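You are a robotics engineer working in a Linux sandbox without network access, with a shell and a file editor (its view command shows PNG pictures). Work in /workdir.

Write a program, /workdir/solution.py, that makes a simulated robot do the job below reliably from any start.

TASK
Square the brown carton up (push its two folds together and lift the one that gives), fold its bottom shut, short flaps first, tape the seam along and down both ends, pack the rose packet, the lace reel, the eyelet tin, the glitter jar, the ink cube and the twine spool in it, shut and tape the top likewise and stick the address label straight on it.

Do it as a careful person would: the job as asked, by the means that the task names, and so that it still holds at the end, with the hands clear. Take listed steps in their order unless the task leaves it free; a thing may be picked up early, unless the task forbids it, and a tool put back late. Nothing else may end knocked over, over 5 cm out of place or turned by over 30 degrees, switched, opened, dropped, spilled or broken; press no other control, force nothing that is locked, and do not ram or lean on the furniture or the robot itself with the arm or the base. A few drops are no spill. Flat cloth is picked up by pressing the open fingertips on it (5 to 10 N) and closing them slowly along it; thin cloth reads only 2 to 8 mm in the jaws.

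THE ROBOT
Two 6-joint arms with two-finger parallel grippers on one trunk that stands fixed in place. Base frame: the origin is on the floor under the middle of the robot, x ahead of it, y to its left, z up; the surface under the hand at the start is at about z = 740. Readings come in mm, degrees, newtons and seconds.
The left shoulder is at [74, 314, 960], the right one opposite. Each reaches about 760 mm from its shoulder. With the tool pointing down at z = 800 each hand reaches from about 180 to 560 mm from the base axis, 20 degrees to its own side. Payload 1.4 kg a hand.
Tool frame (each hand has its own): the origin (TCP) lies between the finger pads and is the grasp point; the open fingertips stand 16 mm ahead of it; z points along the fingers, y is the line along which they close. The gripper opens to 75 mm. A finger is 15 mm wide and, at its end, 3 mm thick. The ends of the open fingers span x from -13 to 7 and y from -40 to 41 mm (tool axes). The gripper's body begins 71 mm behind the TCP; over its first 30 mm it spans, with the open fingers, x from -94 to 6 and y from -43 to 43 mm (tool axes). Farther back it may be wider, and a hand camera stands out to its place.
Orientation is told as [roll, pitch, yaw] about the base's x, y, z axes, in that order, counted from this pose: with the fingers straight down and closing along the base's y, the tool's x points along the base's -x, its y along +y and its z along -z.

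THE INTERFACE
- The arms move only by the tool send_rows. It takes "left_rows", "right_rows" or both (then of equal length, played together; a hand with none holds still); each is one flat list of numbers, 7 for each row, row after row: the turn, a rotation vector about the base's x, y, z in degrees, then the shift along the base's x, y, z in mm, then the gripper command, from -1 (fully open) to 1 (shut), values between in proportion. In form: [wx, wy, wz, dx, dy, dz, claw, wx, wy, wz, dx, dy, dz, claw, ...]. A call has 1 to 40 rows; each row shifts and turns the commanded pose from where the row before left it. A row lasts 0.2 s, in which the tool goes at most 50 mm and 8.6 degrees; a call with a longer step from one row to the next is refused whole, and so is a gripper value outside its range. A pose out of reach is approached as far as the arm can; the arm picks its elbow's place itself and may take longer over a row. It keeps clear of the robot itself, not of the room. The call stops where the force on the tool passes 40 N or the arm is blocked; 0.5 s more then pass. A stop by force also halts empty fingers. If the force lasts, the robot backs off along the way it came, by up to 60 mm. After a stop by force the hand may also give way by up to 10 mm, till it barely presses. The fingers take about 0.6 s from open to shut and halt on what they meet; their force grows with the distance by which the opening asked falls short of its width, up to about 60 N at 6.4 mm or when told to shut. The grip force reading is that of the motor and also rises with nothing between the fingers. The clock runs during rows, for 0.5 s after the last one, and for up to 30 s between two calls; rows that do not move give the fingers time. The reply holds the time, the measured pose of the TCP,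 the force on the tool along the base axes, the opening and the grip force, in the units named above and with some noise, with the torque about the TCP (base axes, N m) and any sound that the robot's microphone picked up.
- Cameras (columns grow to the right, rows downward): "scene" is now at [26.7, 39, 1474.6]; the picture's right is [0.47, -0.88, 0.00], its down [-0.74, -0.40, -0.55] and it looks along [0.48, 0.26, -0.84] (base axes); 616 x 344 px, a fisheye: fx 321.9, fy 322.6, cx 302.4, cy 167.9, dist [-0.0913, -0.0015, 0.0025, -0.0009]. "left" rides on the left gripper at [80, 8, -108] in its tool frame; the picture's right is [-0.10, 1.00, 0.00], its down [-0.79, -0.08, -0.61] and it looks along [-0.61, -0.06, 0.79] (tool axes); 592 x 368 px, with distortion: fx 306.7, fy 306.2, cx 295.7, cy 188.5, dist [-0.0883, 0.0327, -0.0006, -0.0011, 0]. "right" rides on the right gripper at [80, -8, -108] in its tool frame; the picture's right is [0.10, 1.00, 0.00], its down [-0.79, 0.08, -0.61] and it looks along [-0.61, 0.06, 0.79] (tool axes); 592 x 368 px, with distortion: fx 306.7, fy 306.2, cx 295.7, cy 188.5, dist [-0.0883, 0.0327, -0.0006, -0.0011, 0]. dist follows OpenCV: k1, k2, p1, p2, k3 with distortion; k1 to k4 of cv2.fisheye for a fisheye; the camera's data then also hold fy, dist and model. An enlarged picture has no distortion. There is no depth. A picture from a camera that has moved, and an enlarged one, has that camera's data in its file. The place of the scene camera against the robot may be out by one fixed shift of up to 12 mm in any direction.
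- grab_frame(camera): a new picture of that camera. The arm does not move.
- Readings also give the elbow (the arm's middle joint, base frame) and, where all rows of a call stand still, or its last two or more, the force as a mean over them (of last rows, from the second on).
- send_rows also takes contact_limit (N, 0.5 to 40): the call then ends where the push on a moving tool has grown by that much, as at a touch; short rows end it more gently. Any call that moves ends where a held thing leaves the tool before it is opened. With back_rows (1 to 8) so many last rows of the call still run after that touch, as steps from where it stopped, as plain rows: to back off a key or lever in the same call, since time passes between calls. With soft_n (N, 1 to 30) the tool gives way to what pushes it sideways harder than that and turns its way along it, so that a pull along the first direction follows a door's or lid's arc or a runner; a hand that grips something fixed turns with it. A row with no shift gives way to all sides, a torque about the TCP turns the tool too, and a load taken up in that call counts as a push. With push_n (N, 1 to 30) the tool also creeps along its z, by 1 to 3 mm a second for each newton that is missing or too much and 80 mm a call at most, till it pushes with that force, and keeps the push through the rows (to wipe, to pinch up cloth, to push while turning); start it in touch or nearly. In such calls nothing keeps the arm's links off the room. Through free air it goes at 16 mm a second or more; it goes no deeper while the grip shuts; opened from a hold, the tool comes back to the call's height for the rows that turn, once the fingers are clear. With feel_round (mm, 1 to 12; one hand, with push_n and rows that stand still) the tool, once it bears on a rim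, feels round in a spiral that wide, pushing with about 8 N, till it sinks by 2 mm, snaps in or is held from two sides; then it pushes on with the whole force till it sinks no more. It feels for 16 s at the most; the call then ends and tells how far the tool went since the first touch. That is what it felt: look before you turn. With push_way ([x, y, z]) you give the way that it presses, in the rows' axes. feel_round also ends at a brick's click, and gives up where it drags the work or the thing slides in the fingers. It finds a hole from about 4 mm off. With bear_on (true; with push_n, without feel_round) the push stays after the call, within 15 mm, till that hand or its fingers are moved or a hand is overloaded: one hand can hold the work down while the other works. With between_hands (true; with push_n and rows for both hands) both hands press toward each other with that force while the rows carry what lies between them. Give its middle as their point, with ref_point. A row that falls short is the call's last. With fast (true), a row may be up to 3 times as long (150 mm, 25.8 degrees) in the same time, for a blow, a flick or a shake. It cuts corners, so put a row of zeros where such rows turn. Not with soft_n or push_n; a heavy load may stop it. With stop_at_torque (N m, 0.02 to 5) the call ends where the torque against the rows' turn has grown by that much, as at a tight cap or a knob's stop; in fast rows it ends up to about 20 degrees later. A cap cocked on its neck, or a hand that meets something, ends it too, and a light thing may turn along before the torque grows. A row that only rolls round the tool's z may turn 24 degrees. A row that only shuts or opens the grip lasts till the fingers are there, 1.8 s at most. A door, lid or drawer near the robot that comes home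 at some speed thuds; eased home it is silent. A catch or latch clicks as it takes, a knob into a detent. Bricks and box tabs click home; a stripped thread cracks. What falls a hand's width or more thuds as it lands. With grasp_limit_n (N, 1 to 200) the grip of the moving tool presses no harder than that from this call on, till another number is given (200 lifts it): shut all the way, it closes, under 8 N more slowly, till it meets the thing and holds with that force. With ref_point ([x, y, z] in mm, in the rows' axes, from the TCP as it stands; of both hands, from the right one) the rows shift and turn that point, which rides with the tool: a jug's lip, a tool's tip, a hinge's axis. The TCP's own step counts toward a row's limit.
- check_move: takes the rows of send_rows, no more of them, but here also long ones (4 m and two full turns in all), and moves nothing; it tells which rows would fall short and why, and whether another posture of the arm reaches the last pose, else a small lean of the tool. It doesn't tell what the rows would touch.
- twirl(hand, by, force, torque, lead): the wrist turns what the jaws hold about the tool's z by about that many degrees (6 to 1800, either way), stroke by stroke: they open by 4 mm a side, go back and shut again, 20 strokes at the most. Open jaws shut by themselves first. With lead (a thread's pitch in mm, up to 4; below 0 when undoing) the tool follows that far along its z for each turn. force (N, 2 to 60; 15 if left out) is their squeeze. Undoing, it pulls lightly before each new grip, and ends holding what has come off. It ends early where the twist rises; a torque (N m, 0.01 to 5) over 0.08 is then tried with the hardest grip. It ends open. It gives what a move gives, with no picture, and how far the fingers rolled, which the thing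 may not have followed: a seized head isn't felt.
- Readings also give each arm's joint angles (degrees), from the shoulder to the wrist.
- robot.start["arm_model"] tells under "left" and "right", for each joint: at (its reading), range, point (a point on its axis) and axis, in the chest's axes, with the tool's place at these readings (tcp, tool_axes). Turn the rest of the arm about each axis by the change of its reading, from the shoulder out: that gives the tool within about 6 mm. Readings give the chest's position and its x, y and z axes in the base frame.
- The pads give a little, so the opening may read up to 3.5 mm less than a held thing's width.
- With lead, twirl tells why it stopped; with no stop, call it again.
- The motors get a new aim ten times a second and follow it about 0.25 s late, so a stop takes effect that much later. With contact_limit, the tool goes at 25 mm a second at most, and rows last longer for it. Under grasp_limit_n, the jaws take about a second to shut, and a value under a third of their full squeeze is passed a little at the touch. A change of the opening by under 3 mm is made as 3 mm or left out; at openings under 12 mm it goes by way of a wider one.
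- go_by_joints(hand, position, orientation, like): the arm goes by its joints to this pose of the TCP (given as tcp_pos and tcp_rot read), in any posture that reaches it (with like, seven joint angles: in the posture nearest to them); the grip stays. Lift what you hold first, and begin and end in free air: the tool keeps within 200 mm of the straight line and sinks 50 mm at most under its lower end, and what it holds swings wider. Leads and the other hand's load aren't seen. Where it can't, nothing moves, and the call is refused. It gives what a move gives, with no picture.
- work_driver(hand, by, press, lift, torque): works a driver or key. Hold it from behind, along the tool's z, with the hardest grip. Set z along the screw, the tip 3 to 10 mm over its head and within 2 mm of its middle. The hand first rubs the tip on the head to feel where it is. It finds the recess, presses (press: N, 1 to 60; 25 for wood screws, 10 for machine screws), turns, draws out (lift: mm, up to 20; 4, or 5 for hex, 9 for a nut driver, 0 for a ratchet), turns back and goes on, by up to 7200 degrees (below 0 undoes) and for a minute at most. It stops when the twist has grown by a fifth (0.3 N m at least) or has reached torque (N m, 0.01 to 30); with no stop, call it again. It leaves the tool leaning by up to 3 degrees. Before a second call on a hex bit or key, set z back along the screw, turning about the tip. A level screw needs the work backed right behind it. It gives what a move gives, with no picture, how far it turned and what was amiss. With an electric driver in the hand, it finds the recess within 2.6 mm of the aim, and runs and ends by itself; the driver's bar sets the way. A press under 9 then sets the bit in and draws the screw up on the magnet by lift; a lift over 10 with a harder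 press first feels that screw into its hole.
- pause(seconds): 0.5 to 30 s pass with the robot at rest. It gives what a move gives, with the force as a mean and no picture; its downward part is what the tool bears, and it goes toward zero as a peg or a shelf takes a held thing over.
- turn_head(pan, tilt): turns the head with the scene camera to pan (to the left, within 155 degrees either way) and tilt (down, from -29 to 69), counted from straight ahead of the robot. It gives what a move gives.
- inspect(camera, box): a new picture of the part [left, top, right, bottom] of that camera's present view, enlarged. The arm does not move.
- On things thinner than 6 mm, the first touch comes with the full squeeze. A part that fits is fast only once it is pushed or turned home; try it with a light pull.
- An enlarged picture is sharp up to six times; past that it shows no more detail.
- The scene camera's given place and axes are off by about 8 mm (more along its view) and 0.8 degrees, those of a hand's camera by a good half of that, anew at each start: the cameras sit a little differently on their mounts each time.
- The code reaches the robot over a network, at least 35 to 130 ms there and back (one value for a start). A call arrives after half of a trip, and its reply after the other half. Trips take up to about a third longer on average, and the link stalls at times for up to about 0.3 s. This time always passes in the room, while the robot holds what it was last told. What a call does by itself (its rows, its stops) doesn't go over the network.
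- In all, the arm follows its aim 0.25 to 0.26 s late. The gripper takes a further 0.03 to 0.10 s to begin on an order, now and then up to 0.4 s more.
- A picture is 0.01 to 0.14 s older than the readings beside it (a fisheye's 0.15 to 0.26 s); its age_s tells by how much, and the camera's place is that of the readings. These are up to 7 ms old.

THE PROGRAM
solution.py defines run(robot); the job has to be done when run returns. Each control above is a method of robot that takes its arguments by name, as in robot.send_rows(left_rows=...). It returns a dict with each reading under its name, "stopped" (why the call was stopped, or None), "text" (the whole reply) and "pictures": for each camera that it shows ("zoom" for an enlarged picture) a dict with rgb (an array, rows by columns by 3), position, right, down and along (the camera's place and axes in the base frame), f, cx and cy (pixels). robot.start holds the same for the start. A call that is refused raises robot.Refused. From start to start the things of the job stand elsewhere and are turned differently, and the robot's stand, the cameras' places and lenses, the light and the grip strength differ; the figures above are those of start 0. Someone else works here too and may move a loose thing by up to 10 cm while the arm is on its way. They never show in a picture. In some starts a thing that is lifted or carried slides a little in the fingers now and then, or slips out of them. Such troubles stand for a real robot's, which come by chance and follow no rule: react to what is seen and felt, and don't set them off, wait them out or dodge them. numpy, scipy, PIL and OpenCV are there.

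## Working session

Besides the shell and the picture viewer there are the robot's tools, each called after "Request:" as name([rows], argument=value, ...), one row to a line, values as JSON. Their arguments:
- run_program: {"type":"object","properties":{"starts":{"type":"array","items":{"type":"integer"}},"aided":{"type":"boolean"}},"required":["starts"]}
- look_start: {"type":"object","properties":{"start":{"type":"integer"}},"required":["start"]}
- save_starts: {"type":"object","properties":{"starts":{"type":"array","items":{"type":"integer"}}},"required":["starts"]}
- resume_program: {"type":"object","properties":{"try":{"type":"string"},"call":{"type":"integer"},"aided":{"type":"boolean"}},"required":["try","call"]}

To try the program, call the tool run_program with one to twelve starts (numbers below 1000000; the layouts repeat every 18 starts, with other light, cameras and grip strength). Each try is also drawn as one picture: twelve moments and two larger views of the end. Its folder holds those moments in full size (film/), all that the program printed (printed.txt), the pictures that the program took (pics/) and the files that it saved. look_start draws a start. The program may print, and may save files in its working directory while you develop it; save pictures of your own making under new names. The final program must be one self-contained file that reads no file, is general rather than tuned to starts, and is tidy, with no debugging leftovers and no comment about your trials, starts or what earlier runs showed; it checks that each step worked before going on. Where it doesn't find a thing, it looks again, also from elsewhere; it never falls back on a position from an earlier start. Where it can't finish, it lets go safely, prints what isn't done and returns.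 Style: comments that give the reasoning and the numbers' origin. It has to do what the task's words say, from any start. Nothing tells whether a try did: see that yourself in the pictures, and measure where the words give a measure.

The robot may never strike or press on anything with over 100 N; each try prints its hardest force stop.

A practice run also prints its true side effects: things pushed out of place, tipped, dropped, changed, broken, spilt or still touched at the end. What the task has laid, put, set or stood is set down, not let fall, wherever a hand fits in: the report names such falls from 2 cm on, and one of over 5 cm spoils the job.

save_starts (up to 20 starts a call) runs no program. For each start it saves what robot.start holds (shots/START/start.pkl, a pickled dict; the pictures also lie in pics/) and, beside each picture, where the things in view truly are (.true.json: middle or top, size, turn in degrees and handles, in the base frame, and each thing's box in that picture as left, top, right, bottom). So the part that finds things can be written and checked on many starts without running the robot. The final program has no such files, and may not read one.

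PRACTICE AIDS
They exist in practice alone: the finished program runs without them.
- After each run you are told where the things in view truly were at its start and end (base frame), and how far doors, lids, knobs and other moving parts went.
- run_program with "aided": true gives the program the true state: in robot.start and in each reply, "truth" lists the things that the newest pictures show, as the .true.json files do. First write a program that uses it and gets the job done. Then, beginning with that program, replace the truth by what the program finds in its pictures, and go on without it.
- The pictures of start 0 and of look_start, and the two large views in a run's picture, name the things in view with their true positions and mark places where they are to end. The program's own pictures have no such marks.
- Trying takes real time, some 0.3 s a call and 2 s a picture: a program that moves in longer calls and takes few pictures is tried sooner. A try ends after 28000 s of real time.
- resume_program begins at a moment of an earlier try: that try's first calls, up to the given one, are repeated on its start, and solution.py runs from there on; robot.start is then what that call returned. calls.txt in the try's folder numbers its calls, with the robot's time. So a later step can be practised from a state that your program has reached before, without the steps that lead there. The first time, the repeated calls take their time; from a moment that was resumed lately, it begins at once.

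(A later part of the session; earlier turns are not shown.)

View /tmp/a.png

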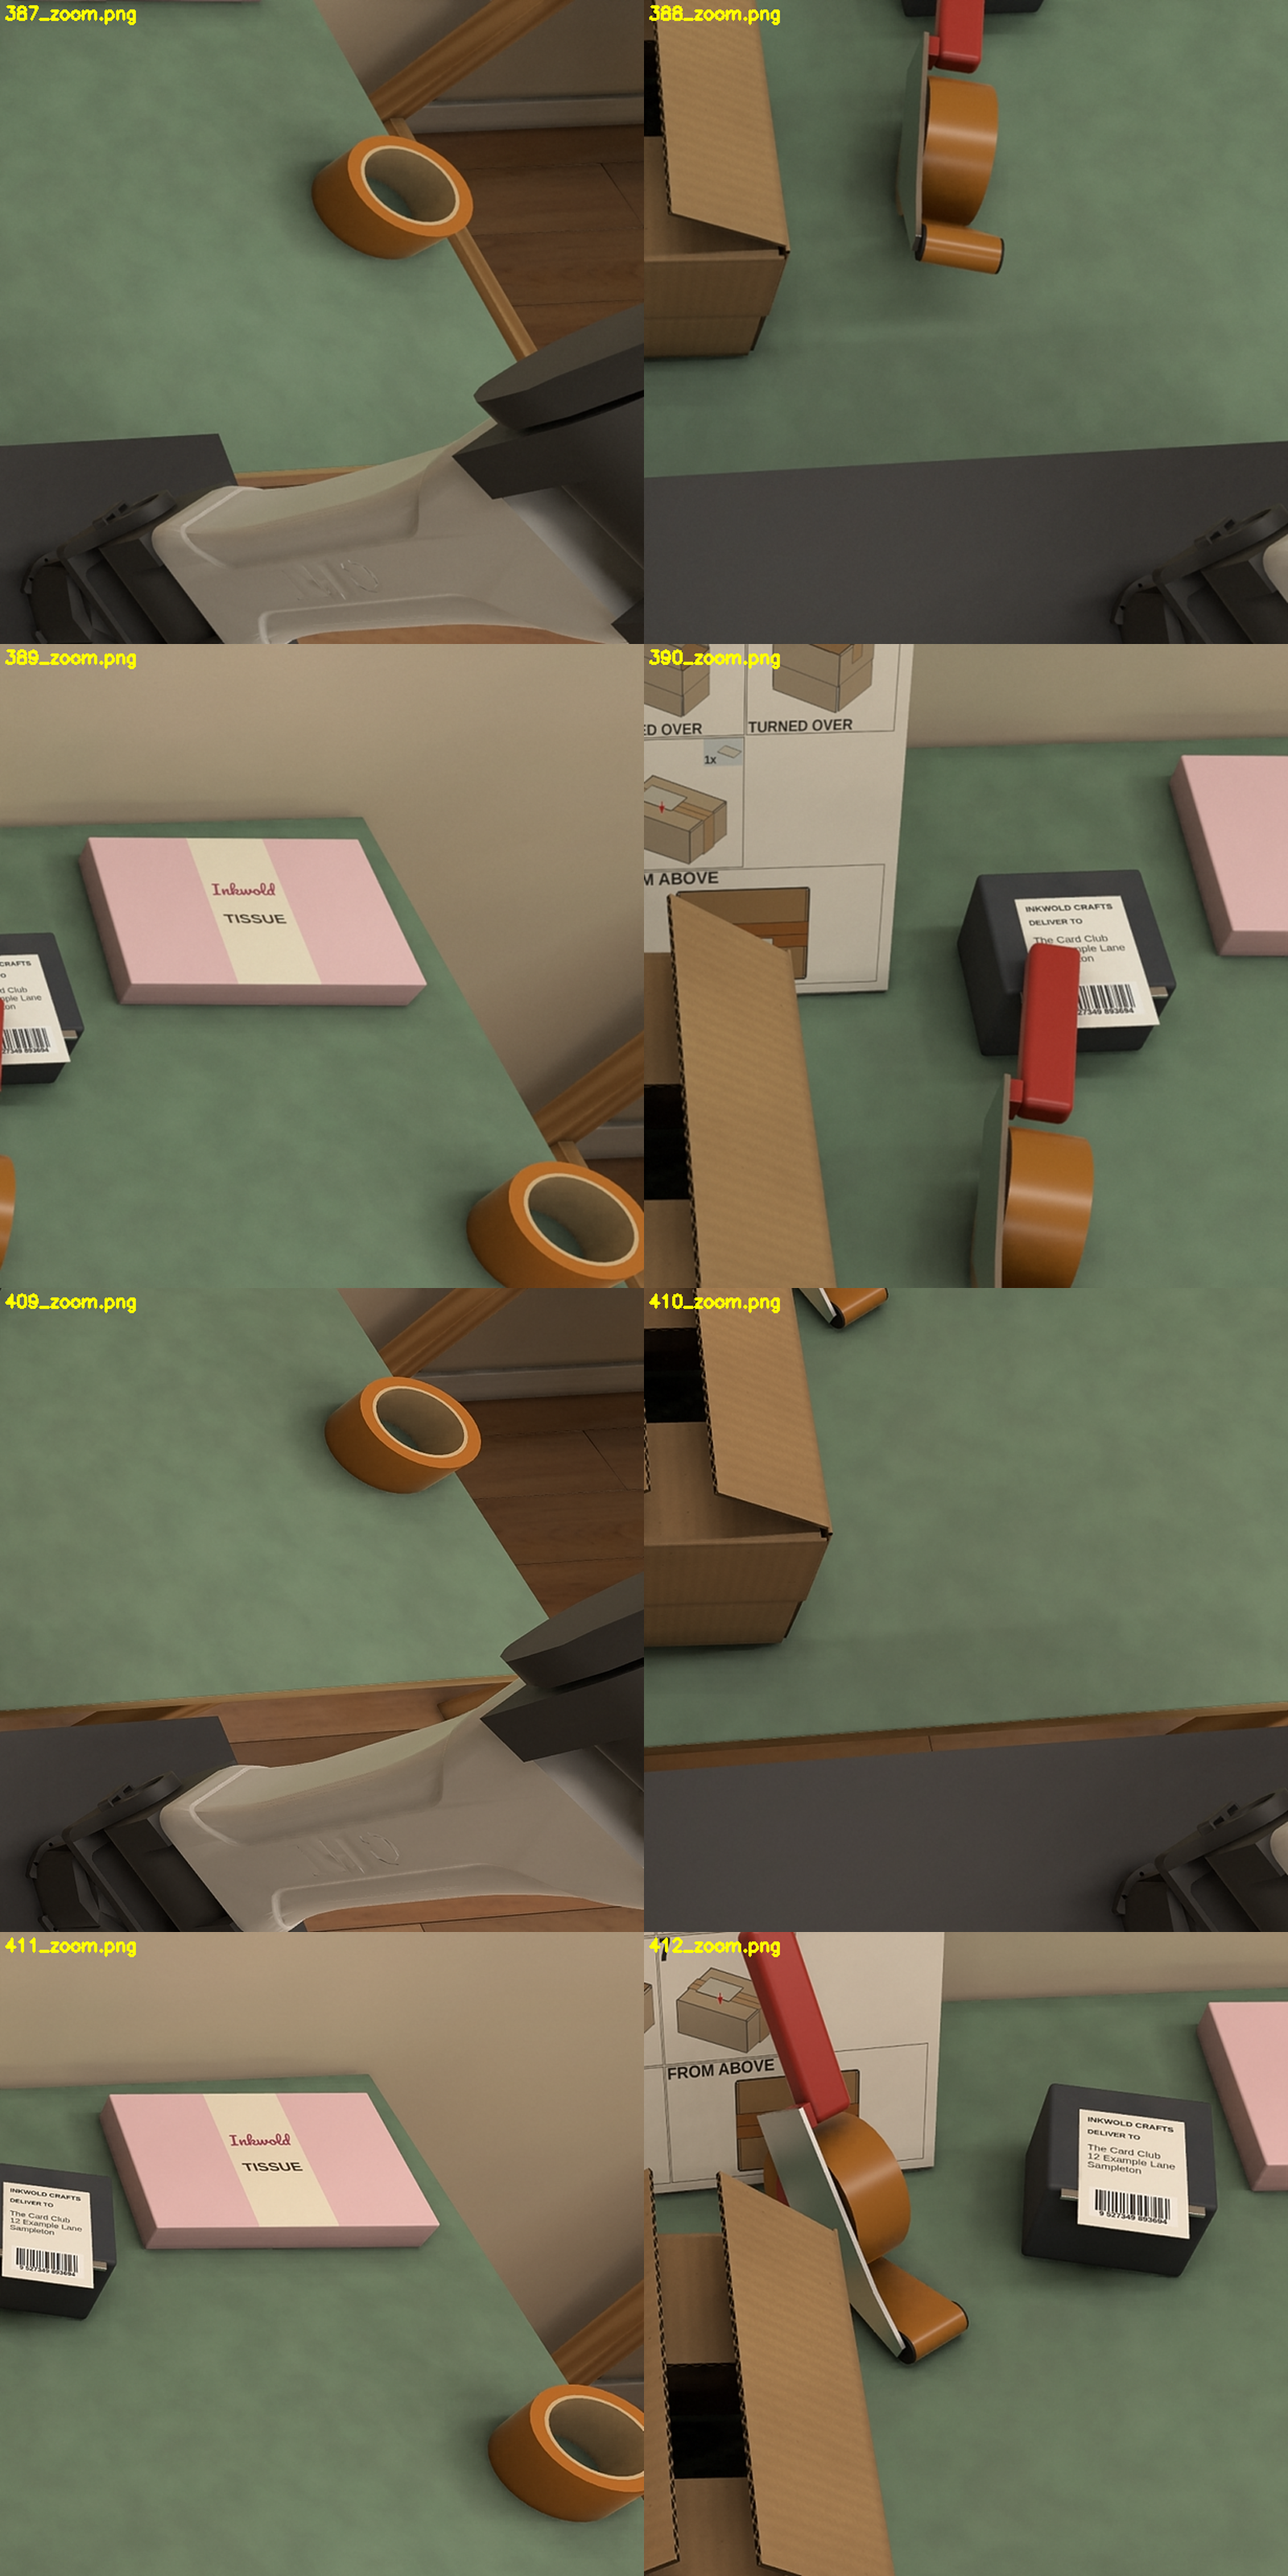

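```bash
cd /workdir; cat dev2/off.py dev2/lib.py; cat runs/113_start206/pics/412_zoom.json; ls runs/*/k_*.pkl | tail -20; sed -n 1,160p src/06_eyes.py
```

```text
exec(open('/workdir/dev2/lib.py').read())
_src=open('/workdir/dev2/spy.py').read().replace("_out = open('out.txt', 'w')","_out=sys.stdout"); exec(_src)
def load(path,n=0):
    class R: start=pickle.load(open(f'/workdir/shots/{n%18}/start.pkl','rb'))
    rig=Rig(R); eyes=(Eyes if 'Eyes' in globals() else Cameras)(rig)
    D=thaw(pickle.load(open(path,'rb')),{'left':rig.left,'right':rig.right,'@rig':rig,'@eyes':eyes,'@spy':R})
    return rig,eyes,D
def ring(place):
    o,n=flat_outline(); return place.centre+((o+n*25)*[1,1,0]+TABLE*EZ)@place.axes.T
NAMES=['rose packet','lace reel','eyelet tin','glitter jar','ink cube','twine spool']
def truth_map(t,place):
    "maps true xy/yaw into my frame, given the carton in both"
    d=place.yaw-t['yaw']; return lambda o,key='centre': Place(place.centre+turn(EZ,d)@(at_height(np.ravel(o[key]),0)-at_height(t['centre'],0)),o.get('yaw',0)+d)
def loadjob(path,n=0,cls=None):
    class R: start=pickle.load(open(f'/workdir/shots/{n%18}/start.pkl','rb'))
    job=(cls or globals().get('Job') or Setup)(R); D=restore(job,pickle.load(open(path,'rb'))); return job,D
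import glob,pickle,json,sys,time,os
exec(''.join(open(f).read() for f in sorted(glob.glob('/workdir/src/[0-9]*.py'))))
np.set_printoptions(precision=1,suppress=True,linewidth=190)
def save(im,name='/tmp/a.png'): cv2.imwrite(name,np.ascontiguousarray(im[...,::-1]))
def mont(ims,cols,w=None):
    if w: ims=[cv2.resize(i,(w,int(i.shape[0]*w/i.shape[1])),interpolation=cv2.INTER_AREA if w<i.shape[1] else cv2.INTER_CUBIC) for i in ims]
    H=max(i.shape[0] for i in ims);W=max(i.shape[1] for i in ims)
    M=np.zeros((H*((len(ims)+cols-1)//cols),W*cols,3),np.uint8)
    for k,i in enumerate(ims): M[k//cols*H:k//cols*H+i.shape[0],k%cols*W:k%cols*W+i.shape[1]]=i if i.ndim==3 else i[...,None]
    save(M)
def dots(im,px,col=(255,0,255),k=1,r=1):
    for u in px: cv2.circle(im,(int((u[0]+.5)*k*16-8),int((u[1]+.5)*k*16-8)),r*16,col,-1,cv2.LINE_AA,4)
    return im
def text(im,s):
    im=im.copy(); cv2.putText(im,s,(4,18),0,.55,(255,255,0),2); return im
{"position": [31.7, -5.5, 1470.1], "right": [-0.0699, -0.9976, 0.0], "down": [-0.8639, 0.0605, -0.5], "along": [0.4988, -0.0349, -0.866], "f": 1175.6, "cx": 24.2, "cy": 549.6, "age_s": 0.226}runs/111_start122/k_reel.pkl
runs/111_start122/k_room.pkl
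runs/111_start122/k_show.pkl
runs/111_start122/k_spool.pkl
runs/111_start122/k_square.pkl
runs/111_start122/k_tin.pkl
runs/111_start122/k_top.pkl
runs/111_start125/k_bottom.pkl
runs/111_start125/k_cube.pkl
runs/111_start125/k_fail.pkl
runs/111_start125/k_find.pkl
runs/111_start125/k_jar.pkl
runs/111_start125/k_over.pkl
runs/111_start125/k_packet.pkl
runs/111_start125/k_reel.pkl
runs/111_start125/k_room.pkl
runs/111_start125/k_spool.pkl
runs/111_start125/k_square.pkl
runs/111_start125/k_tin.pkl
runs/112_start28/k_over.pkl


# -------------------------------------------------------------------------------- cameras

HEAD = dict(pan=-4, tilt=60)          # the fisheye then takes in the whole table
CARTON_TINT = vec(0.39, 0.17)         # of the board, less that of the table in the same picture
TIP_CORNERS = vec((5.7, -39.6, 0), (5.7, 39.6, 0))     # of the open fingers, on the camera's side


def flat_outline(eye=vec(0, 0, 5000)):
    """Points (u, v, z) round the flat carton as seen from `eye`, and their outward normals."""
    fold = WIDTH - LENGTH / 2                           # where the two upper walls meet
    far, long, short = LENGTH / 2 + WIDTH, LONG_WALL / 2 + FLAP, SHORT_WALL / 2 + FLAP
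    low, high = TABLE + 2 * BOARD, TABLE + 13.5         # the layers gape by 2 degrees
    left, right = -LENGTH / 2 + FLAP_SLIT, far - FLAP_SLIT
    lines = [((-LENGTH / 2, -42, low), (-LENGTH / 2, 42, low), -EX), ((far, -45, high), (far, 45, high), EX)]
    for s in (-1, 1):
        lines += [((fold + 8, s * long, high), (right - 5, s * long, high), s * EY),
                  ((right, s * 58, high), (right, s * (long - 5), high), EX),
                  ((left, s * 55, low), (left, s * (short - 5), low), -EX),
                  ((left, s * short, low), (fold - 8, s * short, high), s * EY)]
    points, normals = [], []
    for a, b, normal in lines:
        for point in np.linspace(a, b, int(norm(vec(*a) - b) / 8))[1:]:
            # On the left half the long flap below sticks out, unless the short one hides it.
            below = vec(point[0], normal[1] * long, TABLE + BOARD)
            spread = [(p - eye) @ normal / (eye[2] - p[2]) for p in (point, below)]
            points.append(below if normal[1] and point[0] < fold and spread[1] > spread[0] else point)
            normals.append(normal)
    return np.array(points), np.array(normals)


def outline_misses(view, place, edges):
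    """Pixels by which the model's outline misses the edges that were found."""
    outline, found, across = edges
    return ((view.pixels(place.centre + outline @ place.axes.T) - found) * across).sum(1)


def across_edges(view, points, tangents, normals):
    """Where model edge points fall in a picture, and the outward direction there."""
    pixels = view.pixels(points)
    along = unit(view.pixels(points + tangents) - pixels + 1e-9)
    across = along[:, ::-1] * vec(-1, 1)
    outward = ((view.pixels(points + normals) - pixels) * across).sum(1)
    return pixels, across * np.where(outward < 0, -1, 1)[:, None]


def profiles(image, pixels, across, steps):
    """The image along short lines across edges, each the mean of three such lines."""
    lines = pixels[:, None] + steps[:, None] * across[:, None]
    along = (across[:, ::-1] * vec(-1, 1))[:, None]
    return sum(sample(image, lines + k * along) for k in (-1.5, 0, 1.5)) / 3


def steepest(slopes, steps, reach):
    """Offset and height of the highest peak of each row, favouring those near the middle."""
    best = np.clip(np.argmax(slopes * np.exp(-(steps / reach)**2 / 2), 1), 1, len(steps) - 2)
    a, b, c = (slopes[np.arange(len(best)), best + k] for k in (-1, 0, 1))
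    part = np.clip((a - c) / (2 * np.minimum(a - 2 * b + c, -1e-6)), -1, 1)
    return steps[best] + part * (steps[1] - steps[0]), b


class Cameras:
    """Takes pictures and puts them in their true places; finds those places to begin with."""

    def __init__(self, rig):
        self.rig = rig
        self.errors = {name: np.zeros(6) for name in ("scene", "left", "right")}   # shift, turn
        self.table_hues = {}
        self.latest = {}              # each camera's last whole picture, for aiming zooms

    def take(self, arm=None, around=None):
        """A picture from the scene camera or a hand's, enlarged round some points if given."""
        name, robot = arm.name if arm else "scene", self.rig.robot
        if around is None or arm or name not in self.latest:
            self.latest[name] = self.register(robot.grab_frame(camera=name)["pictures"][name], arm)
        whole = self.corrected(self.latest[name])
        if around is None:
            return whole
        pixels = whole.pixels(np.array(around))
        low = np.clip(pixels.min(0), 0, whole.size - 30)
        high = np.clip(pixels.max(0), low + 29, whole.size - 1)
        box = [int(side) for side in (*low, *high)]
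        return self.corrected(self.register(robot.inspect(camera=name, box=box)["pictures"]["zoom"], arm))

    def register(self, picture, arm):
        view = View(picture)
        view.camera, view.arm = arm.name if arm else "scene", arm
        view.as_read = view.position, view.axes
        if arm:
            view.reading, view.load = arm.reading, arm.load
            view.tool = arm.chain(arm.reading, as_read=True)[:2]
        return view

    def corrected(self, view):
        view, error = copy.copy(view), self.errors[view.camera]
        position, axes = view.as_read
        if view.arm is None:
            view.position, view.axes = position + error[:3], spin(error[3:]) @ axes
        else:
            arm, (read_tip, read_axes) = view.arm, view.tool
            tip, tool = arm.chain(view.reading + arm.error(view.load))[:2]
            view.position = tip + tool @ (read_axes.T @ (position - read_tip) + error[:3])
            view.axes = tool @ spin(error[3:]) @ read_axes.T @ axes
        return view

    def learn_table(self, views, points):
        """The table is the greenest thing that many of these points on it show."""
        hues = np.concatenate([hue(sample(view.rgb, view.pixels(points[view.shows(points)]))) for view in views])
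        self.table_hues[views[0].camera] = np.median(hues[hues[:, 0] < np.percentile(hues[:, 0], 25) + 0.06], 0)

    def hues(self, view, rgb):
        """Hues in which the table is zero, so that a camera's colour cast and gain drop out."""
        return hue(rgb) - self.table_hues[view.camera]

    def is_table(self, view, rgb):
        return norm(self.hues(view, rgb)[..., :2]) < 0.12

    def is_board(self, view, rgb):
        return norm(self.hues(view, rgb)[..., :2] - CARTON_TINT) < 0.2

    def plan_view(self, view, xs, ys, z=TABLE):
        """The picture laid out on a level plane: rows follow xs, columns ys."""
        points = grid(xs, ys, [z])[:, :, 0]
        return sample(view.rgb, view.pixels(points)) * view.shows(points, 1)[..., None]

    def find_flat_carton(self):
        """Slides and turns a rectangle over the board-coloured part of the table."""
        view = self.take()
        xs, ys = np.arange(0, 900, 4.0), np.arange(-800, 700, 4.0)
        if "scene" not in self.table_hues:
            spots = grid(np.arange(300, 620, 10), np.arange(-500, 360, 10), [TABLE])
            self.learn_table([view], spots.reshape(-1, 3))
        board = self.is_board(view, self.plan_view(view, xs, ys, TABLE + 8))
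        cells = grid(np.arange(-280, 281, 4), np.arange(-280, 281, 4))
        half = vec(LENGTH + WIDTH, LONG_WALL + 2 * FLAP) / 2
        best = (0, None)
        for yaw in range(-178, 0, 2):                   # the bottom flaps face the robot
            beyond = (np.abs(cells @ Place(ZERO, yaw).axes[:2, :2]) - half).max(-1)
            pattern = np.select([beyond < 0, beyond < 25], [1, -1]) / (beyond < 0).sum()
            scores = cv2.filter2D(board.astype(np.float32), -1, pattern.astype(np.float32),
                                  borderType=cv2.BORDER_CONSTANT)
            i, j = np.unravel_index(scores.argmax(), scores.shape)
            if scores[i, j] > best[0]:
                best = scores[i, j], Place(vec(xs[i], ys[j], 0) - heading(yaw) * WIDTH / 2, yaw)
        if best[0] < 0.6:
            raise Trouble("no flat carton is to be seen")
        return best[1]

    def flat_edges(self, view, place, reach):
        """Outline points of the flat carton, the pixels where they show, and the normals there."""
        outline, normals = flat_outline((view.position - place.centre) @ place.axes)
        points, normals = place.centre + outline @ place.axes.T, normals @ place.axes.T
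        pixels, across = across_edges(view, points, np.cross(normals, EZ), normals)
        steps = np.arange(-reach - 2, reach + 2.1, 0.5)
        colours = profiles(view.rgb.astype(np.float32), pixels, across, steps)
        brown = colours[..., 0] - np.exp(self.table_hues[view.camera][0]) * colours[..., 1]
        offsets, _ = steepest(-gaussian_filter1d(brown, 2, order=1), steps, reach)
        found = pixels + offsets[:, None] * across
        sides = profiles(view.rgb.astype(np.float32), found, across, vec(-4, 7))
```

```bash
cd /workdir; cat src/03_rig.py; sed -n 1,131p src/01_head.py
```

```text
# ---------------------------------------------------------------------------------- moves

ROW_SHIFT, ROW_TURN = 45.0, 8.0       # just inside what one row of send_rows may do
CLUTTER = TABLE + 80                  # nothing that lies on the table is taller than this


def read_pose(reply, arm):
    turned = Rotation.from_euler("xyz", reply[arm.name + "_tcp_rot"], degrees=True)
    return vec(*reply[arm.name + "_tcp_pos"]), turned.as_matrix() * vec(-1, 1, -1)


class Rig:
    """Moves the two arms to aims in the true frame, and keeps track of what they were told."""

    def __init__(self, robot):
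        self.robot = robot
        self.left, self.right = self.arms = Arm("left", 1), Arm("right", -1)
        self.obstacles = {}           # name: list of Blocks that travel keeps clear of
        self.terrain = None
        self.sounds = []
        self.read(robot.start)
        for arm in self.arms:
            self.forget_aim(arm)

    def read(self, reply):
        """Takes in a reply.  Joint angles come from the TCP's pose, which is read more finely."""
        for arm in self.arms:
            point, axes = read_pose(reply, arm)
            arm.reading = arm.solve(point + TIP_AHEAD * axes[:, 2], axes, as_read=True)[0]
            arm.width = reply[arm.name + "_gripper_width"]
        self.sounds += [line for line in reply.get("text", "").splitlines() if "heard" in line]
        self.reply = reply
        return reply

    def forget_aim(self, arm, told=None):
        """After a stop the robot goes on from where the hand is, and so must we."""
        arm.told = told or read_pose(self.reply, arm)
        arm.aim, arm.trim = None, np.zeros(6)
        arm.aim = arm.pose

    def heard(self, word):
        return sum(line.count(word) for line in self.sounds)

    def send(self, commands, **options):
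        """Plays joint commands, one a row, for one arm or both; False if the robot stopped."""
        poses = {}
        for arm, joints in commands.items():
            tips, axes = arm.chain(np.array(joints), as_read=True)[:2]
            poses[arm] = [arm.told] + list(zip(tips - TIP_AHEAD * axes[..., 2], axes))
        rows = {arm: [] for arm in commands}
        for i in range(len(joints)):
            steps = {arm: np.r_[turn_between(p[i][1], p[i + 1][1]), p[i + 1][0] - p[i][0]]
                     for arm, p in poses.items()}
            parts = 1 + int(max(max(norm(s[:3]) / ROW_TURN, norm(s[3:]) / ROW_SHIFT)
                                for s in steps.values()))
            for arm, step in steps.items():
                rows[arm] += [np.r_[step / parts, 1 - 2 * arm.jaws / FULL_OPEN]] * parts
        for first in range(0, len(rows[arm]), 40):
            lists = {arm.name + "_rows": np.round(r[first:first + 40], 4).ravel().tolist()
                     for arm, r in rows.items()}
            reply = self.read(self.robot.send_rows(**lists, **options))
            if reply["stopped"] or "out of reach" in reply["text"]:
                for arm in self.arms:                           # a stop resets the idle arm's command too
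                    arm.in_step = False
                    if reply["stopped"] or arm in commands:
                        self.forget_aim(arm)
                return False
        for arm in commands:
            arm.told = poses[arm][-1]
        return True

    def restate(self, arm, joints):
        """Rows are relative; this tells the robot outright where a hand in free air is to be."""
        tip, axes = arm.chain(joints, as_read=True)[:2]
        point, turned = tip - TIP_AHEAD * axes[:, 2], Rotation.from_matrix(axes * vec(-1, 1, -1))
        with contextlib.suppress(self.robot.Refused):
            self.read(self.robot.go_by_joints(hand=arm.name, position=point.tolist(), like=np.insert(joints, 2, 0).tolist(),
                                              orientation=turned.as_euler("xyz", degrees=True).tolist()))
            arm.told, arm.in_step = (point, axes), True

    def follow(self, paths, step=10, rest=0, may_stop=False, **options):
        """Takes hands in straight lines through lists of aims, in time with each other."""
        commands = {arm: [] for arm in paths}
        for i in range(max(map(len, paths.values()))):
            legs = {arm: (([arm.aim] + path)[min(i, len(path))], path[min(i, len(path) - 1)])
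                    for arm, path in paths.items()}
            count = 1 + int(max(max(norm(b.tip - a.tip), 3 * norm(turn_between(a.axes, b.axes)),
                                    2 * norm(b.force - a.force)) for a, b in legs.values()) / step)
            for arm, (start, end) in legs.items():
                for k in range(1, count + 1):
                    aim = start.toward(end, k / count)
                    joints, margin = arm.solve(aim.tip, aim.axes)
                    if margin < -1:
                        raise Trouble(f"the {arm.name} hand cannot reach {aim.tip.round()}")
                    commands[arm].append(np.clip(arm.command(joints, aim), LOWEST + 0.5, HIGHEST - 0.5))
        for arm, path in paths.items():
            arm.aim = path[-1]
            commands[arm] += commands[arm][-1:] * rest
        arrived = self.send(commands, **options)
        if not arrived and not may_stop:
            raise Trouble(f"a move was cut short ({self.reply['stopped'] or 'out of reach'})")
        return arrived

    def move(self, arm, *aims, **options):
        return self.follow({arm: list(aims)}, **options)

    def shift(self, arm, shift, **options):
        return self.move(arm, arm.aim.shifted(shift), **options)

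    def settle(self, *arms, within=0.7):
        """Joint friction leaves a free hand a few mm off its aim: nudge the joints until not."""
        for _ in range(4):
            off = [arm for arm in arms if norm(arm.lag) > within]
            if not off:
                return
            for arm in off:
                missing = arm.solve(arm.aim.tip, arm.aim.axes)[0] - arm.joints
                arm.trim = np.clip(arm.trim + 0.8 * missing, -3, 3)
            self.follow({arm: [arm.aim] for arm in off})

    def bear(self, arm, aim, force):
        """Presses on a surface that should lie at an aim; tells how far off it was met.

        The wrist is soft in one way only, so a hand that is told to go into a surface presses
        far harder than meant.  Hence it touches lightly first and takes that place for its aim.
        """
        self.move(arm, aim.shifted(2 * unit(force)).pushing(3 * unit(force)), step=3, rest=1)
        self.move(arm, Aim(arm.pose.tip, aim.axes).pushing(force), step=6, rest=1)
        return arm.aim.tip - aim.tip

    def lift_off(self, arm, shift):
        """Takes the force off a hand where it stands, so that it drags nothing along, and leaves."""
        here = Aim(arm.pose.tip, arm.aim.axes)
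        self.move(arm, here, here.shifted(6 * unit(shift)), step=4)
        self.move(arm, here.shifted(shift), step=25)

    def back_off(self, arm):
        """Leaves whatever a hand is touching: back along its fingers and up, as far as it reaches."""
        if min((arm.reading - LOWEST).min(), (HIGHEST - arm.reading).min()) < 1:      # no row leads off a joint's stop
            self.restate(arm, np.clip(arm.reading, LOWEST + 4, HIGHEST - 4))
            self.forget_aim(arm, arm.told)
        here = arm.pose
        if not arm.parked:
            way = [here.back(back).shifted(up * EZ) for back, up in ((0, 0), (25, 5), (50, 15), (75, 40), (75, 80))]
            way = list(itertools.takewhile(lambda aim: arm.room(aim) > 0, way))
            if way:
                self.move(arm, *way, may_stop=True)

    def leave(self, arm, way, distance):
        """Draws a free hand away in a straight line, by a distance or as far as it reaches."""
        aims = [arm.aim.shifted(far * way) for far in np.linspace(distance, 0, 7)]
        self.move(arm, max(aims, key=lambda aim: min(arm.room(aim), 0)), step=20, may_stop=True)

    def push_home(self, arm, most, within=2):
        """A hand that slides a load stays behind its aim: adds level force, up to `most`, till it is there."""
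        for _ in range(5):
            if norm(arm.lag[:2]) < within or norm(arm.aim.force[:2]) > most:
                return
            missing = at_height(np.linalg.solve(arm.compliance()[:2, :2], -arm.lag[:2]), 0)
            self.move(arm, arm.aim.pushing(missing * min(1, 3 / norm(missing))), rest=1)

    def grip(self, arm, opening, force=200):
        """Sets the jaws and waits for them; returns the opening as read."""
        arm.jaws = opening
        self.move(arm, arm.aim, rest=5, grasp_limit_n=force)
        return arm.width

    def wait(self, seconds):
        self.read(self.robot.pause(seconds=seconds))

    def gaps(self, arm, joints, width=None, floor=CLUTTER, ignore=()):
        """Room between an arm, in one posture or many, and each thing that it must not touch."""
        centres, radii = arm.balls(joints, width)
        other = self.right if arm is self.left else self.left
        others, other_radii = other.balls(other.joints)
        rooms = [(norm(centres[..., None, :] - others) - other_radii).min(-1), centres[..., 2] - floor]
        if self.terrain:
            rooms.append(self.terrain.distance(centres))
        rooms += [np.min([block.distance(centres) for block in blocks], 0)
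                  for name, blocks in self.obstacles.items() if blocks and name not in ignore]
        return np.stack([(room - radii).min(-1) for room in rooms] + [arm.body_gap(joints)], -1)

    def gap(self, *args, **options):
        return self.gaps(*args, **options).min(-1)

    def route(self, arm, start, end, width):
        """A free path in joint space: trees grow from both ends till they meet, then corners are cut."""
        def apart(a, b):
            return norm((a - b) * (1, 1, 1, 0.5, 0.5, 0.3))

        def passable(a, b):
            # An end of the path may lie close to the work; the margin grows away from it.
            postures = np.linspace(a, b, 3 + int(apart(a, b) / 2.5))
            allowed = [rooms + apart(postures, e)[:, None] / 3 - 1 for e, rooms in ends]
            return (self.gaps(arm, postures, width) > np.minimum(np.minimum(*allowed), 12)).all()

        def nearest(paths, posture):
            return paths[np.argmin(apart(np.array([path[-1] for path in paths]), posture))]

        ends = [(e, self.gaps(arm, e, width)) for e in (start, end)]
        if passable(start, end):
            return [start, end]
        random, trees = np.random.default_rng(0), ([[start]], [[end]])
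        for i in range(3000):
            own, other = trees[i % 2], trees[1 - i % 2]
            target = start + random.random() * (end - start) + random.normal(size=6) * random.uniform(3, 45)
            target = np.clip(target, LOWEST + 6, HIGHEST - 6)
            path = nearest(own, target)
            way = path[-1] + (target - path[-1]) * min(1, random.uniform(5, 30) / apart(target, path[-1]))
            if passable(path[-1], way):
                own.append(path + [way])
                if passable(way, nearest(other, way)[-1]):
                    corners = (own[-1] + nearest(other, way)[::-1])[::-1 if i % 2 else 1]
                    break
        else:
            raise Trouble(f"the {arm.name} arm finds no free way")
        for _ in range(40):
            i = random.integers(1, max(len(corners) - 1, 2))
            if len(corners) > 2 and passable(corners[i - 1], corners[i + 1]):
                del corners[i]
            elif len(corners) > 2:
                way = corners[i] + random.uniform(0.1, 0.5) * (corners[i + random.choice((-1, 1))] - corners[i])
                if passable(corners[i - 1], way) and passable(way, corners[i + 1]):
                    corners[i] = way
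        return corners

    def travel(self, arm, aim, opening=None):
        """Swings an arm through free air to an aim, setting the jaws on the way."""
        end, margin = arm.solve(aim.tip, aim.axes)
        if margin < 0:
            raise Trouble(f"the {arm.name} hand cannot reach {aim.tip.round()}")
        start, before = arm.joints, arm.aim
        corners = self.route(arm, start, end, max(arm.width, opening or 0))
        postures = []
        for a, b in zip(corners, corners[1:]):
            tips, axes = arm.chain(np.linspace(a, b, 9))[:2]
            swing = max(norm(turn_between(axes[i], axes[i + 1])) for i in range(8))
            count = 1 + int(8 * max(norm(np.diff(tips, axis=0)).max() / 38, swing / 7))
            postures += list(np.linspace(a, b, count + 1)[1:])
        arm.jaws = arm.jaws if opening is None else opening
        arm.aim, arm.trim = aim, np.zeros(6)
        commands = [np.clip(arm.command(joints, before.toward(aim, (i + 1) / len(postures))),
                            LOWEST + 0.5, HIGHEST - 0.5) for i, joints in enumerate(postures)]
        if not self.send({arm: commands + commands[-1:] * 2}):
            raise Trouble(f"the {arm.name} arm was stopped on its way")
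        if not arm.in_step:
            self.restate(arm, commands[-1])

    def park(self, *arms):
        for arm in arms or self.arms:
            if norm(arm.aim.force) > 2 and not arm.held:            # it is pressing on something
                self.back_off(arm)
            if not arm.parked:
                self.travel(arm, Aim(*arm.chain(PARKED)[:2]))
"""Erects a flat carton, tapes its bottom, packs six things, tapes its top and labels it.

Units are mm, degrees and newtons, in the robot's base frame.  The program has four layers:
the arms (kinematics and an error model), the rig (moves, with collision checks), the eyes
(models fitted to pictures, which also calibrate arms and cameras) and the job's steps.
"""
import contextlib
import copy
import functools
import itertools

import cv2
import numpy as np
from scipy.ndimage import gaussian_filter1d
from scipy.spatial.transform import Rotation

EX, EY, EZ = np.eye(3)
ZERO = np.zeros(3)
TABLE = 740.0


class Trouble(Exception):
    """A step did not work out; the message says what was seen or felt."""


# ------------------------------------------------------------------------------- geometry

def vec(*values):
    return np.array(values, float)


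def norm(v):
    return np.linalg.norm(v, axis=-1)


def unit(v):
    return v / norm(v)[..., None]


def spin(turn_vector):
    """Rotation matrix (or matrices) for a rotation vector in degrees."""
    return Rotation.from_rotvec(np.radians(turn_vector)).as_matrix()


def turn(axis, degrees):
    return spin(np.multiply.outer(degrees, axis))


def turn_between(start, end):
    """Rotation vector, in degrees, that takes one set of axes to another."""
    return np.degrees(Rotation.from_matrix(end @ start.T).as_rotvec())


def sin(degrees):
    return np.sin(np.radians(degrees))


def cos(degrees):
    return np.cos(np.radians(degrees))


def heading(yaw):
    return vec(cos(yaw), sin(yaw), 0)


def yaw_of(v):
    return float(np.degrees(np.arctan2(v[1], v[0])))


def wrap(degrees, period=360):
    return (degrees + period / 2) % period - period / 2


def at_height(point, z):
    return vec(point[0], point[1], z)


def grid(*ticks):
    return np.stack(np.meshgrid(*ticks, indexing="ij"), -1).astype(float)


def tool_axes(along, camera_side):
    """Tool axes with the fingers along one direction and the camera toward another."""
    z = unit(along)
    x = unit(camera_side - (camera_side @ z) * z)
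    return np.c_[x, np.cross(z, x), z]


def leaning(toward, lean, camera_side=None):
    """Fingers that point down and, by `lean`, toward a level direction; camera underneath."""
    along = toward * sin(lean) - EZ * cos(lean)
    return tool_axes(along, -toward if camera_side is None else camera_side)


class Place:
    """A frame on the table: u along a thing, v to the left of that, z the height as it is."""

    def __init__(self, centre, yaw):
        self.centre, self.yaw = at_height(centre, 0), float(yaw)
        self.u, self.v = heading(yaw), heading(yaw + 90)
        self.axes = np.c_[self.u, self.v, EZ]

    def __call__(self, u, v, z):
        return self.centre + self.axes @ vec(u, v, z)

    def moved(self, values):
        """Shifted by x and y, and turned."""
        return Place(self.centre + at_height(values, 0), self.yaw + values[2])

    def off(self, other):
        """Distance and turn to another place."""
        return norm(other.centre - self.centre), abs(wrap(other.yaw - self.yaw))


class Block:
    """A box in space: something to keep clear of, or a plate of the carton."""

    def __init__(self, centre, axes, half):
        self.centre, self.axes, self.half = centre, axes, np.asarray(half, float)

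    def distance(self, points):
        beyond = np.abs((points - self.centre) @ self.axes) - self.half
        return norm(np.maximum(beyond, 0)) + np.minimum(beyond.max(-1), 0)

    def entry(self, origin, rays):
        """How far along each ray from `origin` the box begins; infinite for a miss."""
        start = (origin - self.centre) @ self.axes
        slope = 1 / (rays @ self.axes + 1e-12)
        a, b = (-self.half - start) * slope, (self.half - start) * slope
        near, far = np.minimum(a, b).max(-1), np.maximum(a, b).min(-1)
        return np.where((near <= far) & (near > 0), near, np.inf)
```

```bash
cd /workdir; cat src/02_arm.py; sed -n 1,130p src/09_handling.py
```

```text
# ----------------------------------------------------------------------------------- arms

# The left arm as robot.start["arm_model"] gives it, at the joint angles REFERENCE: a point
# on each joint's axis, then the middle between the fingertips.  The right arm mirrors it.
REFERENCE = vec(0, 0, 90, 0, 90, 0)
JOINT_POINTS = vec((60, 300, 919), (80, 300, 960), (80, 300, 1224), (325, 300, 1284),
                   (399, 300, 1284), (434, 300, 1284), (581.3, 300, 1240))
TOOL_AT_REFERENCE = vec((0, 0, 1), (0, 1, 0), (-1, 0, 0))
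LOWEST, HIGHEST = vec(-148, -88, 2, -88, 2, -118), vec(173, 118, 175, 88, 178, 118)
TIP_AHEAD = 16.0                      # of the TCP; all aims here are for the fingertips
FULL_OPEN = 75.0
PARKED = vec(-65, 0, 85, 80, 90, 0)   # swung outward, off the scene camera's view of the work

# Degrees per N m.  GIVE is how far a joint's reading yields to a load (measured by pressing
# on the table); SAG is the bending beyond the reading, a first guess for the calibration.
GIVE = vec(0.1, 0.1, 0.15, 2.6, 3.8, 5.0)
SAG = vec(0.04, 0.04, 0.05, 0.3, 0.5, 0.4)
PLAY = vec(0, 0, 0, 0.17, 0.17, 0)    # degrees that the wrist's gears shift when a load turns over
LINK_MASSES = (1.47, 0.98, 0.47, 0.4, 0.8)     # kg, upper arm to gripper


class Aim:
    """Where a hand is to rest, and the force and torque that it exerts there."""

    def __init__(self, tip, axes, force=ZERO, torque=ZERO):
        self.tip, self.axes, self.force, self.torque = tip, axes, force, torque

    def pushing(self, force, point=None):
        """The same aim with one more force, exerted at `point` or else at the tips."""
        lever = ZERO if point is None else (point - self.tip) / 1000
        return Aim(self.tip, self.axes, self.force + force, self.torque + np.cross(lever, force))

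    def shifted(self, shift):
        return Aim(self.tip + shift, self.axes, self.force, self.torque)

    def back(self, distance):
        return Aim(self.tip - distance * self.axes[:, 2], self.axes)

    def slack(self):
        return Aim(self.tip, self.axes)

    def toward(self, other, share):
        def mix(a, b):
            return a + share * (b - a)
        axes = spin(share * turn_between(self.axes, other.axes)) @ self.axes
        return Aim(mix(self.tip, other.tip), axes, mix(self.force, other.force),
                   mix(self.torque, other.torque))


def finger_offset(axes, which):
    """From the middle between the open fingertips to the tip on the tool's +y or -y side."""
    return axes @ vec(-3, 39 * which, 0)


def finger_aim(point, axes, which):
    return Aim(point - finger_offset(axes, which), axes)


class Arm:
    """One arm.  True joint angles are the readings plus offsets plus bending under load."""

    def __init__(self, name, side):
        self.name, self.side = name, side
        self.points = JOINT_POINTS * vec(1, side, 1)
        self.pivots = vec((0, 0, -side), EY, EY, EY, (0, 0, side), (-side, 0, 0))
        self.offsets, self.sag = np.zeros(6), SAG.copy()
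        self.trunk = np.eye(3), ZERO  # turn and shift from the robot's own frame to the true one
        self.reading = None           # joint angles as last read
        self.told = None              # TCP and axes as last commanded
        self.in_step = True           # with the robot, which a stop leaves with a command of its own
        self.aim = None
        self.trim = np.zeros(6)       # added to commands against joint friction
        self.jaws = FULL_OPEN         # opening asked for
        self.width = FULL_OPEN        # opening as read
        self.release()

    def take(self, thing, balls, put_back=None):
        """Notes what the hand carries, its bulk as balls (tool x, y, z and radius), and how to be rid of it."""
        self.held, self.cargo, self.put_back = thing, balls, put_back

    def release(self):
        self.take(None, np.zeros((0, 4)))

    def chain(self, joints, as_read=False):
        """Fingertip, tool axes, joint points and joint axes, for one posture or many."""
        joints = np.asarray(joints) - REFERENCE
        turned, shift = (np.eye(3), ZERO) if as_read else self.trunk
        axes = np.broadcast_to(turned, joints.shape[:-1] + (3, 3))
        point = np.broadcast_to(turned @ self.points[0] + shift, joints.shape[:-1] + (3,))
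        points, pivots = [], []
        for i in range(6):
            points.append(point)
            pivots.append(axes @ self.pivots[i])
            axes = axes @ turn(self.pivots[i], joints[..., i])
            point = point + axes @ (self.points[i + 1] - self.points[i])
        return point, axes @ TOOL_AT_REFERENCE, np.stack(points, -2), np.stack(pivots, -2)

    def solve(self, tip, axes, as_read=False):
        """Joint angles for a pose, and the degrees left to the nearest limit of reach."""
        if not as_read:
            tip, axes = (tip - self.trunk[1]) @ self.trunk[0], self.trunk[0].T @ axes
        wrist = tip - axes @ vec(44, 0, 182.3) - at_height(self.points[0], 960)
        swing = yaw_of(wrist)
        along = turn(EZ, -swing) @ axes[:, 2]
        sideways = np.degrees(np.arcsin(np.clip(along[1], -1, 1)))
        dip = (np.degrees(np.arctan2(-along[2], along[0])) + 90) % 360 - 90
        out, up = np.hypot(*wrist[:2]) - 20 - 74 * cos(dip), wrist[2] + 74 * sin(dip)
        upper, fore = 264.0, np.hypot(245, 60)
        bend = np.arccos(np.clip((out**2 + up**2 - upper**2 - fore**2) / (2 * upper * fore), -1, 1))
        shoulder = np.degrees(np.arctan2(out, up)
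                              - np.arctan2(fore * np.sin(bend), upper + fore * np.cos(bend)))
        elbow = np.degrees(bend + np.arctan2(60, 245))
        rest = (turn(EZ, swing) @ turn(EY, dip) @ turn(EZ, sideways)).T @ axes @ TOOL_AT_REFERENCE.T
        roll = np.degrees(np.arctan2(rest[2, 1], rest[1, 1]))
        joints = vec(-self.side * swing, shoulder, elbow, dip - shoulder - elbow + 90,
                     90 + self.side * sideways, -self.side * roll)
        stretch_left = (upper + fore - np.hypot(out, up)) / 2
        return joints, min((joints - LOWEST).min(), (HIGHEST - joints).min(), stretch_left)

    def torques(self, joints, aim=None):
        """Joint torques (N m) from the arm's own weight, and from what the hand exerts."""
        tip, axes, points, pivots = self.chain(joints)
        middles = [(points[i] + points[i + 1]) / 2 for i in (1, 2, 3)]
        middles += [0.3 * points[4] + 0.7 * points[5], tip - axes @ vec(35, 0, 116)]
        weight = np.zeros((6, 3))
        for i, (mass, middle) in enumerate(zip(LINK_MASSES, middles)):
            weight[:i + 2] += np.cross(middle - points[:i + 2], -9.81 * mass * EZ) / 1000
        exerted = ZERO if aim is None else np.cross(tip - points, aim.force) / 1000 + aim.torque
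        return (pivots * weight).sum(1), (pivots * exerted).sum(1)

    def error(self, load):
        """True joint angles less their readings, under these torques."""
        return self.offsets + self.sag * load + PLAY * np.tanh(load / 0.1)

    def command(self, joints, aim):
        """What to ask of the soft joints so that they truly rest at `joints` under a load."""
        weight, exerted = self.torques(joints, aim)
        return joints - self.error(weight - exerted) + GIVE * exerted + self.trim

    @property
    def load(self):
        return np.subtract(*self.torques(self.reading, self.aim))

    @property
    def joints(self):
        return self.reading + self.error(self.load)

    @property
    def pose(self):
        return Aim(*self.chain(self.joints)[:2])

    @property
    def lag(self):
        """How far the fingertips stand from their aim."""
        return self.pose.tip - self.aim.tip

    @property
    def parked(self):
        return np.abs(self.joints - PARKED).max() < 5

    def compliance(self):
        """Millimetres that the fingertips yield to a newton, as a matrix."""
        tip, _, points, pivots = self.chain(self.joints)
        levers = np.cross(pivots, tip - points)
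        return levers.T @ (levers * np.radians(GIVE)[:, None]) / 1000

    def balls(self, joints, width=None):
        """Centres and radii of balls that cover the arm from the elbow on, with its cargo."""
        tip, axes, points, pivots = self.chain(joints)
        half = (self.width if width is None else width) / 2
        hand = [(80, 8 * self.side, -124, 22), (35, 0, -124, 16), (-44, 0, -122, 38)]
        for s in (-1, 1):
            hand += [(-5, s * (half + 2), -8, 10), (-14, s * (half + 7), -35, 20),
                     (-18, s * (half + 8), -65, 23), (-62, s * (half + 8), -68, 23),
                     (-18, s * 22, -88, 25), (-70, s * 22, -88, 25)]
        hand = np.r_[vec(*hand), self.cargo]
        elbow, wrist = points[..., 2:3, :], points[..., 3:4, :]
        forearm = elbow + vec(0, 0.35, 0.7)[:, None] * (wrist - elbow)
        motor = points[..., 4:5, :] + 72 * self.side * pivots[..., 4:5, :]     # the fifth joint's juts out
        in_hand = tip[..., None, :] + hand[:, :3] @ np.swapaxes(axes, -1, -2)
        return (np.concatenate([forearm, points[..., 3:, :], motor, in_hand], -2),
                np.r_[52, 48, 46, 42, 32, 38, 38, hand[:, 3]])

    def body_gap(self, joints):
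        """Room to the robot's own base plate, mast and shoulders, as check_move reckons it."""
        tip, axes, points, _ = self.chain(joints, as_read=True)
        hand = vec((-44, 0, -126), (80, 8 * self.side, -124), (-90, 0, -76), (0, 0, 0),
                   (-44, 43, -86), (-44, -43, -86))
        centres = np.concatenate([points[..., 2:4, :].mean(-2, keepdims=True), points[..., 3:, :],
                                  tip[..., None, :] + hand @ np.swapaxes(axes, -1, -2)], -2)
        x, y, z = np.moveaxis(centres, -1, 0)
        plate = (np.hypot(np.maximum(x - 174, 0), np.maximum(z - 853, 0))
                 + np.minimum(np.maximum(x - 174, z - 853), 0))
        mast = np.hypot(x + 35, y) - 32
        shoulder = np.hypot(np.hypot(x - 60, np.abs(y) - 300), np.maximum(z - 980, 0)) - np.where(y * self.side > 0, 66, 110)
        radii = vec(49, 33, 19, 37, 35, 16, 13, 18, 28, 28)
        return (np.minimum(np.minimum(plate, mast), shoulder) - radii).min(-1)

    def room(self, *aims):
        """The least that any of the aims leaves to a joint's limit (degrees) or the body (mm)."""
        least = np.inf
        for aim in aims:
            joints, margin = self.solve(aim.tip, aim.axes)
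            if margin > 0:
                asked = self.command(joints, aim) - self.trim
                margin = min(margin, (asked - LOWEST).min(), (HIGHEST - asked).min(),
                             self.body_gap(asked) - 5)
            least = min(least, margin)
        return least


# ------------------------------------------------------------------- handling small things

GENTLE = 10                           # N: holds any of the six things and dents none
HOVER = 75                            # mm back from a grasp, where the hand's camera sees the thing


class Grasp:
    """How a hand holds a thing: it leans by `pitch` toward `yaw`, counted from the thing's own.

    It may come down turned by `skew` and rolled by `roll`; the closing jaws then square the thing up.
    """

    def __init__(self, arm, thing, yaw, pitch, skew=0, roll=0):
        self.arm, self.thing, self.yaw, self.pitch, self.skew, self.roll = arm, thing, yaw, pitch, skew, roll
        self.opening = FULL_OPEN if skew else min(thing.size[1] + 20, FULL_OPEN)
        self.depth = 8 + abs(roll) / 3
        self.room = self.merit = None

    def at(self, place, base=TABLE, skew=0, roll=0):
        """The aim with the thing standing at a place.  A high hold leaves room to its neighbours."""
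        toward = heading(place.yaw + self.yaw + skew)
        axes = turn(toward, roll) @ leaning(toward, self.pitch)
        pads = place(0, 0, base + self.thing.height - self.depth)
        return Aim(pads + axes @ vec(3, 0, 9), axes)

    def taking(self, place):
        return self.at(place, TABLE, self.skew, self.roll)

    def squared(self):
        """The same hold once the jaws have shut."""
        other = copy.copy(self)
        other.skew = other.roll = 0
        return other


class Handling(Setup):
    """Picks things up, sets them down and drags them."""

    def fits(self, arm, aims, opening, ignore=()):
        """Room that a hand has at some aims close to the table, to limits and to other things."""
        room = arm.room(*aims)
        if room > -6:                                           # less than that is never used
            joints = [arm.solve(aim.tip, aim.axes)[0] for aim in aims]
            room = min(room, self.rig.gap(arm, joints, opening, TABLE - 8, ignore).min() + 3)
        return room

    def ease(self, grasp, place):
        aim = grasp.taking(place)
        aims = aim, aim.back(HOVER), aim.shifted(50 * EZ)
        return self.fits(grasp.arm, aims, grasp.opening, [grasp.thing.name])

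    def grasps(self, arm, thing, place, lean=0):
        """The best grasp for each pitch that has one; first those that are roomy, square and near `lean`."""
        outward = yaw_of(place.centre - arm.points[0]) - place.yaw
        yaws = np.arange(0, 360, thing.symmetry) if thing.symmetry else outward + np.arange(-90, 91, 15)
        found = []
        for pitch in range(-10, 46, 5):
            options = [Grasp(arm, thing, yaw, pitch) for yaw in yaws]
            for yaw, skew in itertools.product(yaws if thing.symmetry else (), (-18, 18)):
                aside = wrap(outward - yaw - skew)
                options += [Grasp(arm, thing, yaw, pitch, skew, roll) for roll in {0, 9 * np.sign(aside) * (abs(aside) > 40)}]
            for g in options:
                g.room = self.ease(g, place)
                g.merit = min(g.room, 12) - abs(wrap(g.yaw + g.skew - outward)) / 90 - (abs(g.skew) + abs(g.roll)) / 3
            found += sorted((g for g in options if g.room > thing.least_room), key=lambda g: -g.merit)[:1]
        return sorted(found, key=lambda g: abs(g.pitch - lean) / 2 - g.merit)

    def look_for(self, thing, *arms):
        """Parks the arms (or those given) and finds a thing anew, near its old place and then anywhere."""
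        self.rig.park(*arms)
        others = [block for name, blocks in self.rig.obstacles.items() if name not in (thing.name, "feeder", "back")
                  for block in blocks]
        near = [block.centre + vec(x, y, 0) for block in thing.blocks() for x in (-165, 165) for y in (-165, 165)]
        yaws = (thing.place.yaw - 20, thing.place.yaw + 20) if thing is self.gun else None
        place = (self.eyes.find(self.eyes.take(around=near), thing, thing.place.centre, 130, yaws, taken=others)
                 or self.eyes.find(self.eyes.survey(), thing, vec(470, -100, 0), (290, 600), taken=others))
        if place is None:
            raise Trouble(f"the {thing.name} is not to be seen")
        self.note(thing, place)

    def find_fallen(self):
        for item in self.items:
            if item.fallen:
                self.look_for(item)

    def still_there(self, arm, thing):
        """Checks a thing's place with the hand's camera; False if it has been moved far."""
        old = thing.place
        yaws = (old.yaw - 12, old.yaw + 12) if thing.symmetry else None
        place = self.eyes.find(self.eyes.take(arm), thing, old.centre, 12, yaws)
        if place:
            self.note(thing, place if thing.symmetry else Place(place.centre, old.yaw))
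        elif not thing.hard_to_see:
            # If the scene camera finds it unmoved, glare or shade is at fault, and that place will do.
            self.look_for(thing, arm)
            thing.hard_to_see = old.off(thing.place)[0] < 6
            return False
        thing.hard_to_see = False
        return True

    def pick(self, grasp):
        """Lifts a thing.  False, with the hand empty and clear, if the plan has to be made anew."""
        rig, arm, thing = self.rig, grasp.arm, grasp.thing
        rig.travel(arm, grasp.taking(thing.place).back(HOVER), grasp.opening)
        if not self.still_there(arm, thing):
            return False
        aim = grasp.taking(thing.place)
        rig.move(arm, aim.back(45))
        rig.settle(arm, within=1.5)
        if rig.move(arm, aim, may_stop=True, contact_limit=18):
            rig.grip(arm, 0, GENTLE)
            if self.holds(grasp) and rig.shift(arm, 50 * EZ, rest=1, may_stop=True) and self.holds(grasp):
                middle = (thing.place(0, 0, TABLE + thing.height / 2) - aim.tip) @ aim.axes
                arm.take(thing, vec((*middle, thing.radius)), functools.partial(self.put, grasp, thing.place.moved((0, 0, grasp.skew))))
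                self.rig.obstacles[thing.name] = []
                return True
        else:
            thing.least_room = min(grasp.room + 2, 9)
        self.let_go(grasp)
        self.look_for(thing, arm)
        return False

    def holds(self, grasp):
        return -7 < grasp.arm.width - grasp.thing.size[1] < 3

    def check_hold(self, grasp):
        if grasp.arm.width < 15:
            raise Trouble(f"the {grasp.thing.name} slipped out of the fingers")
```

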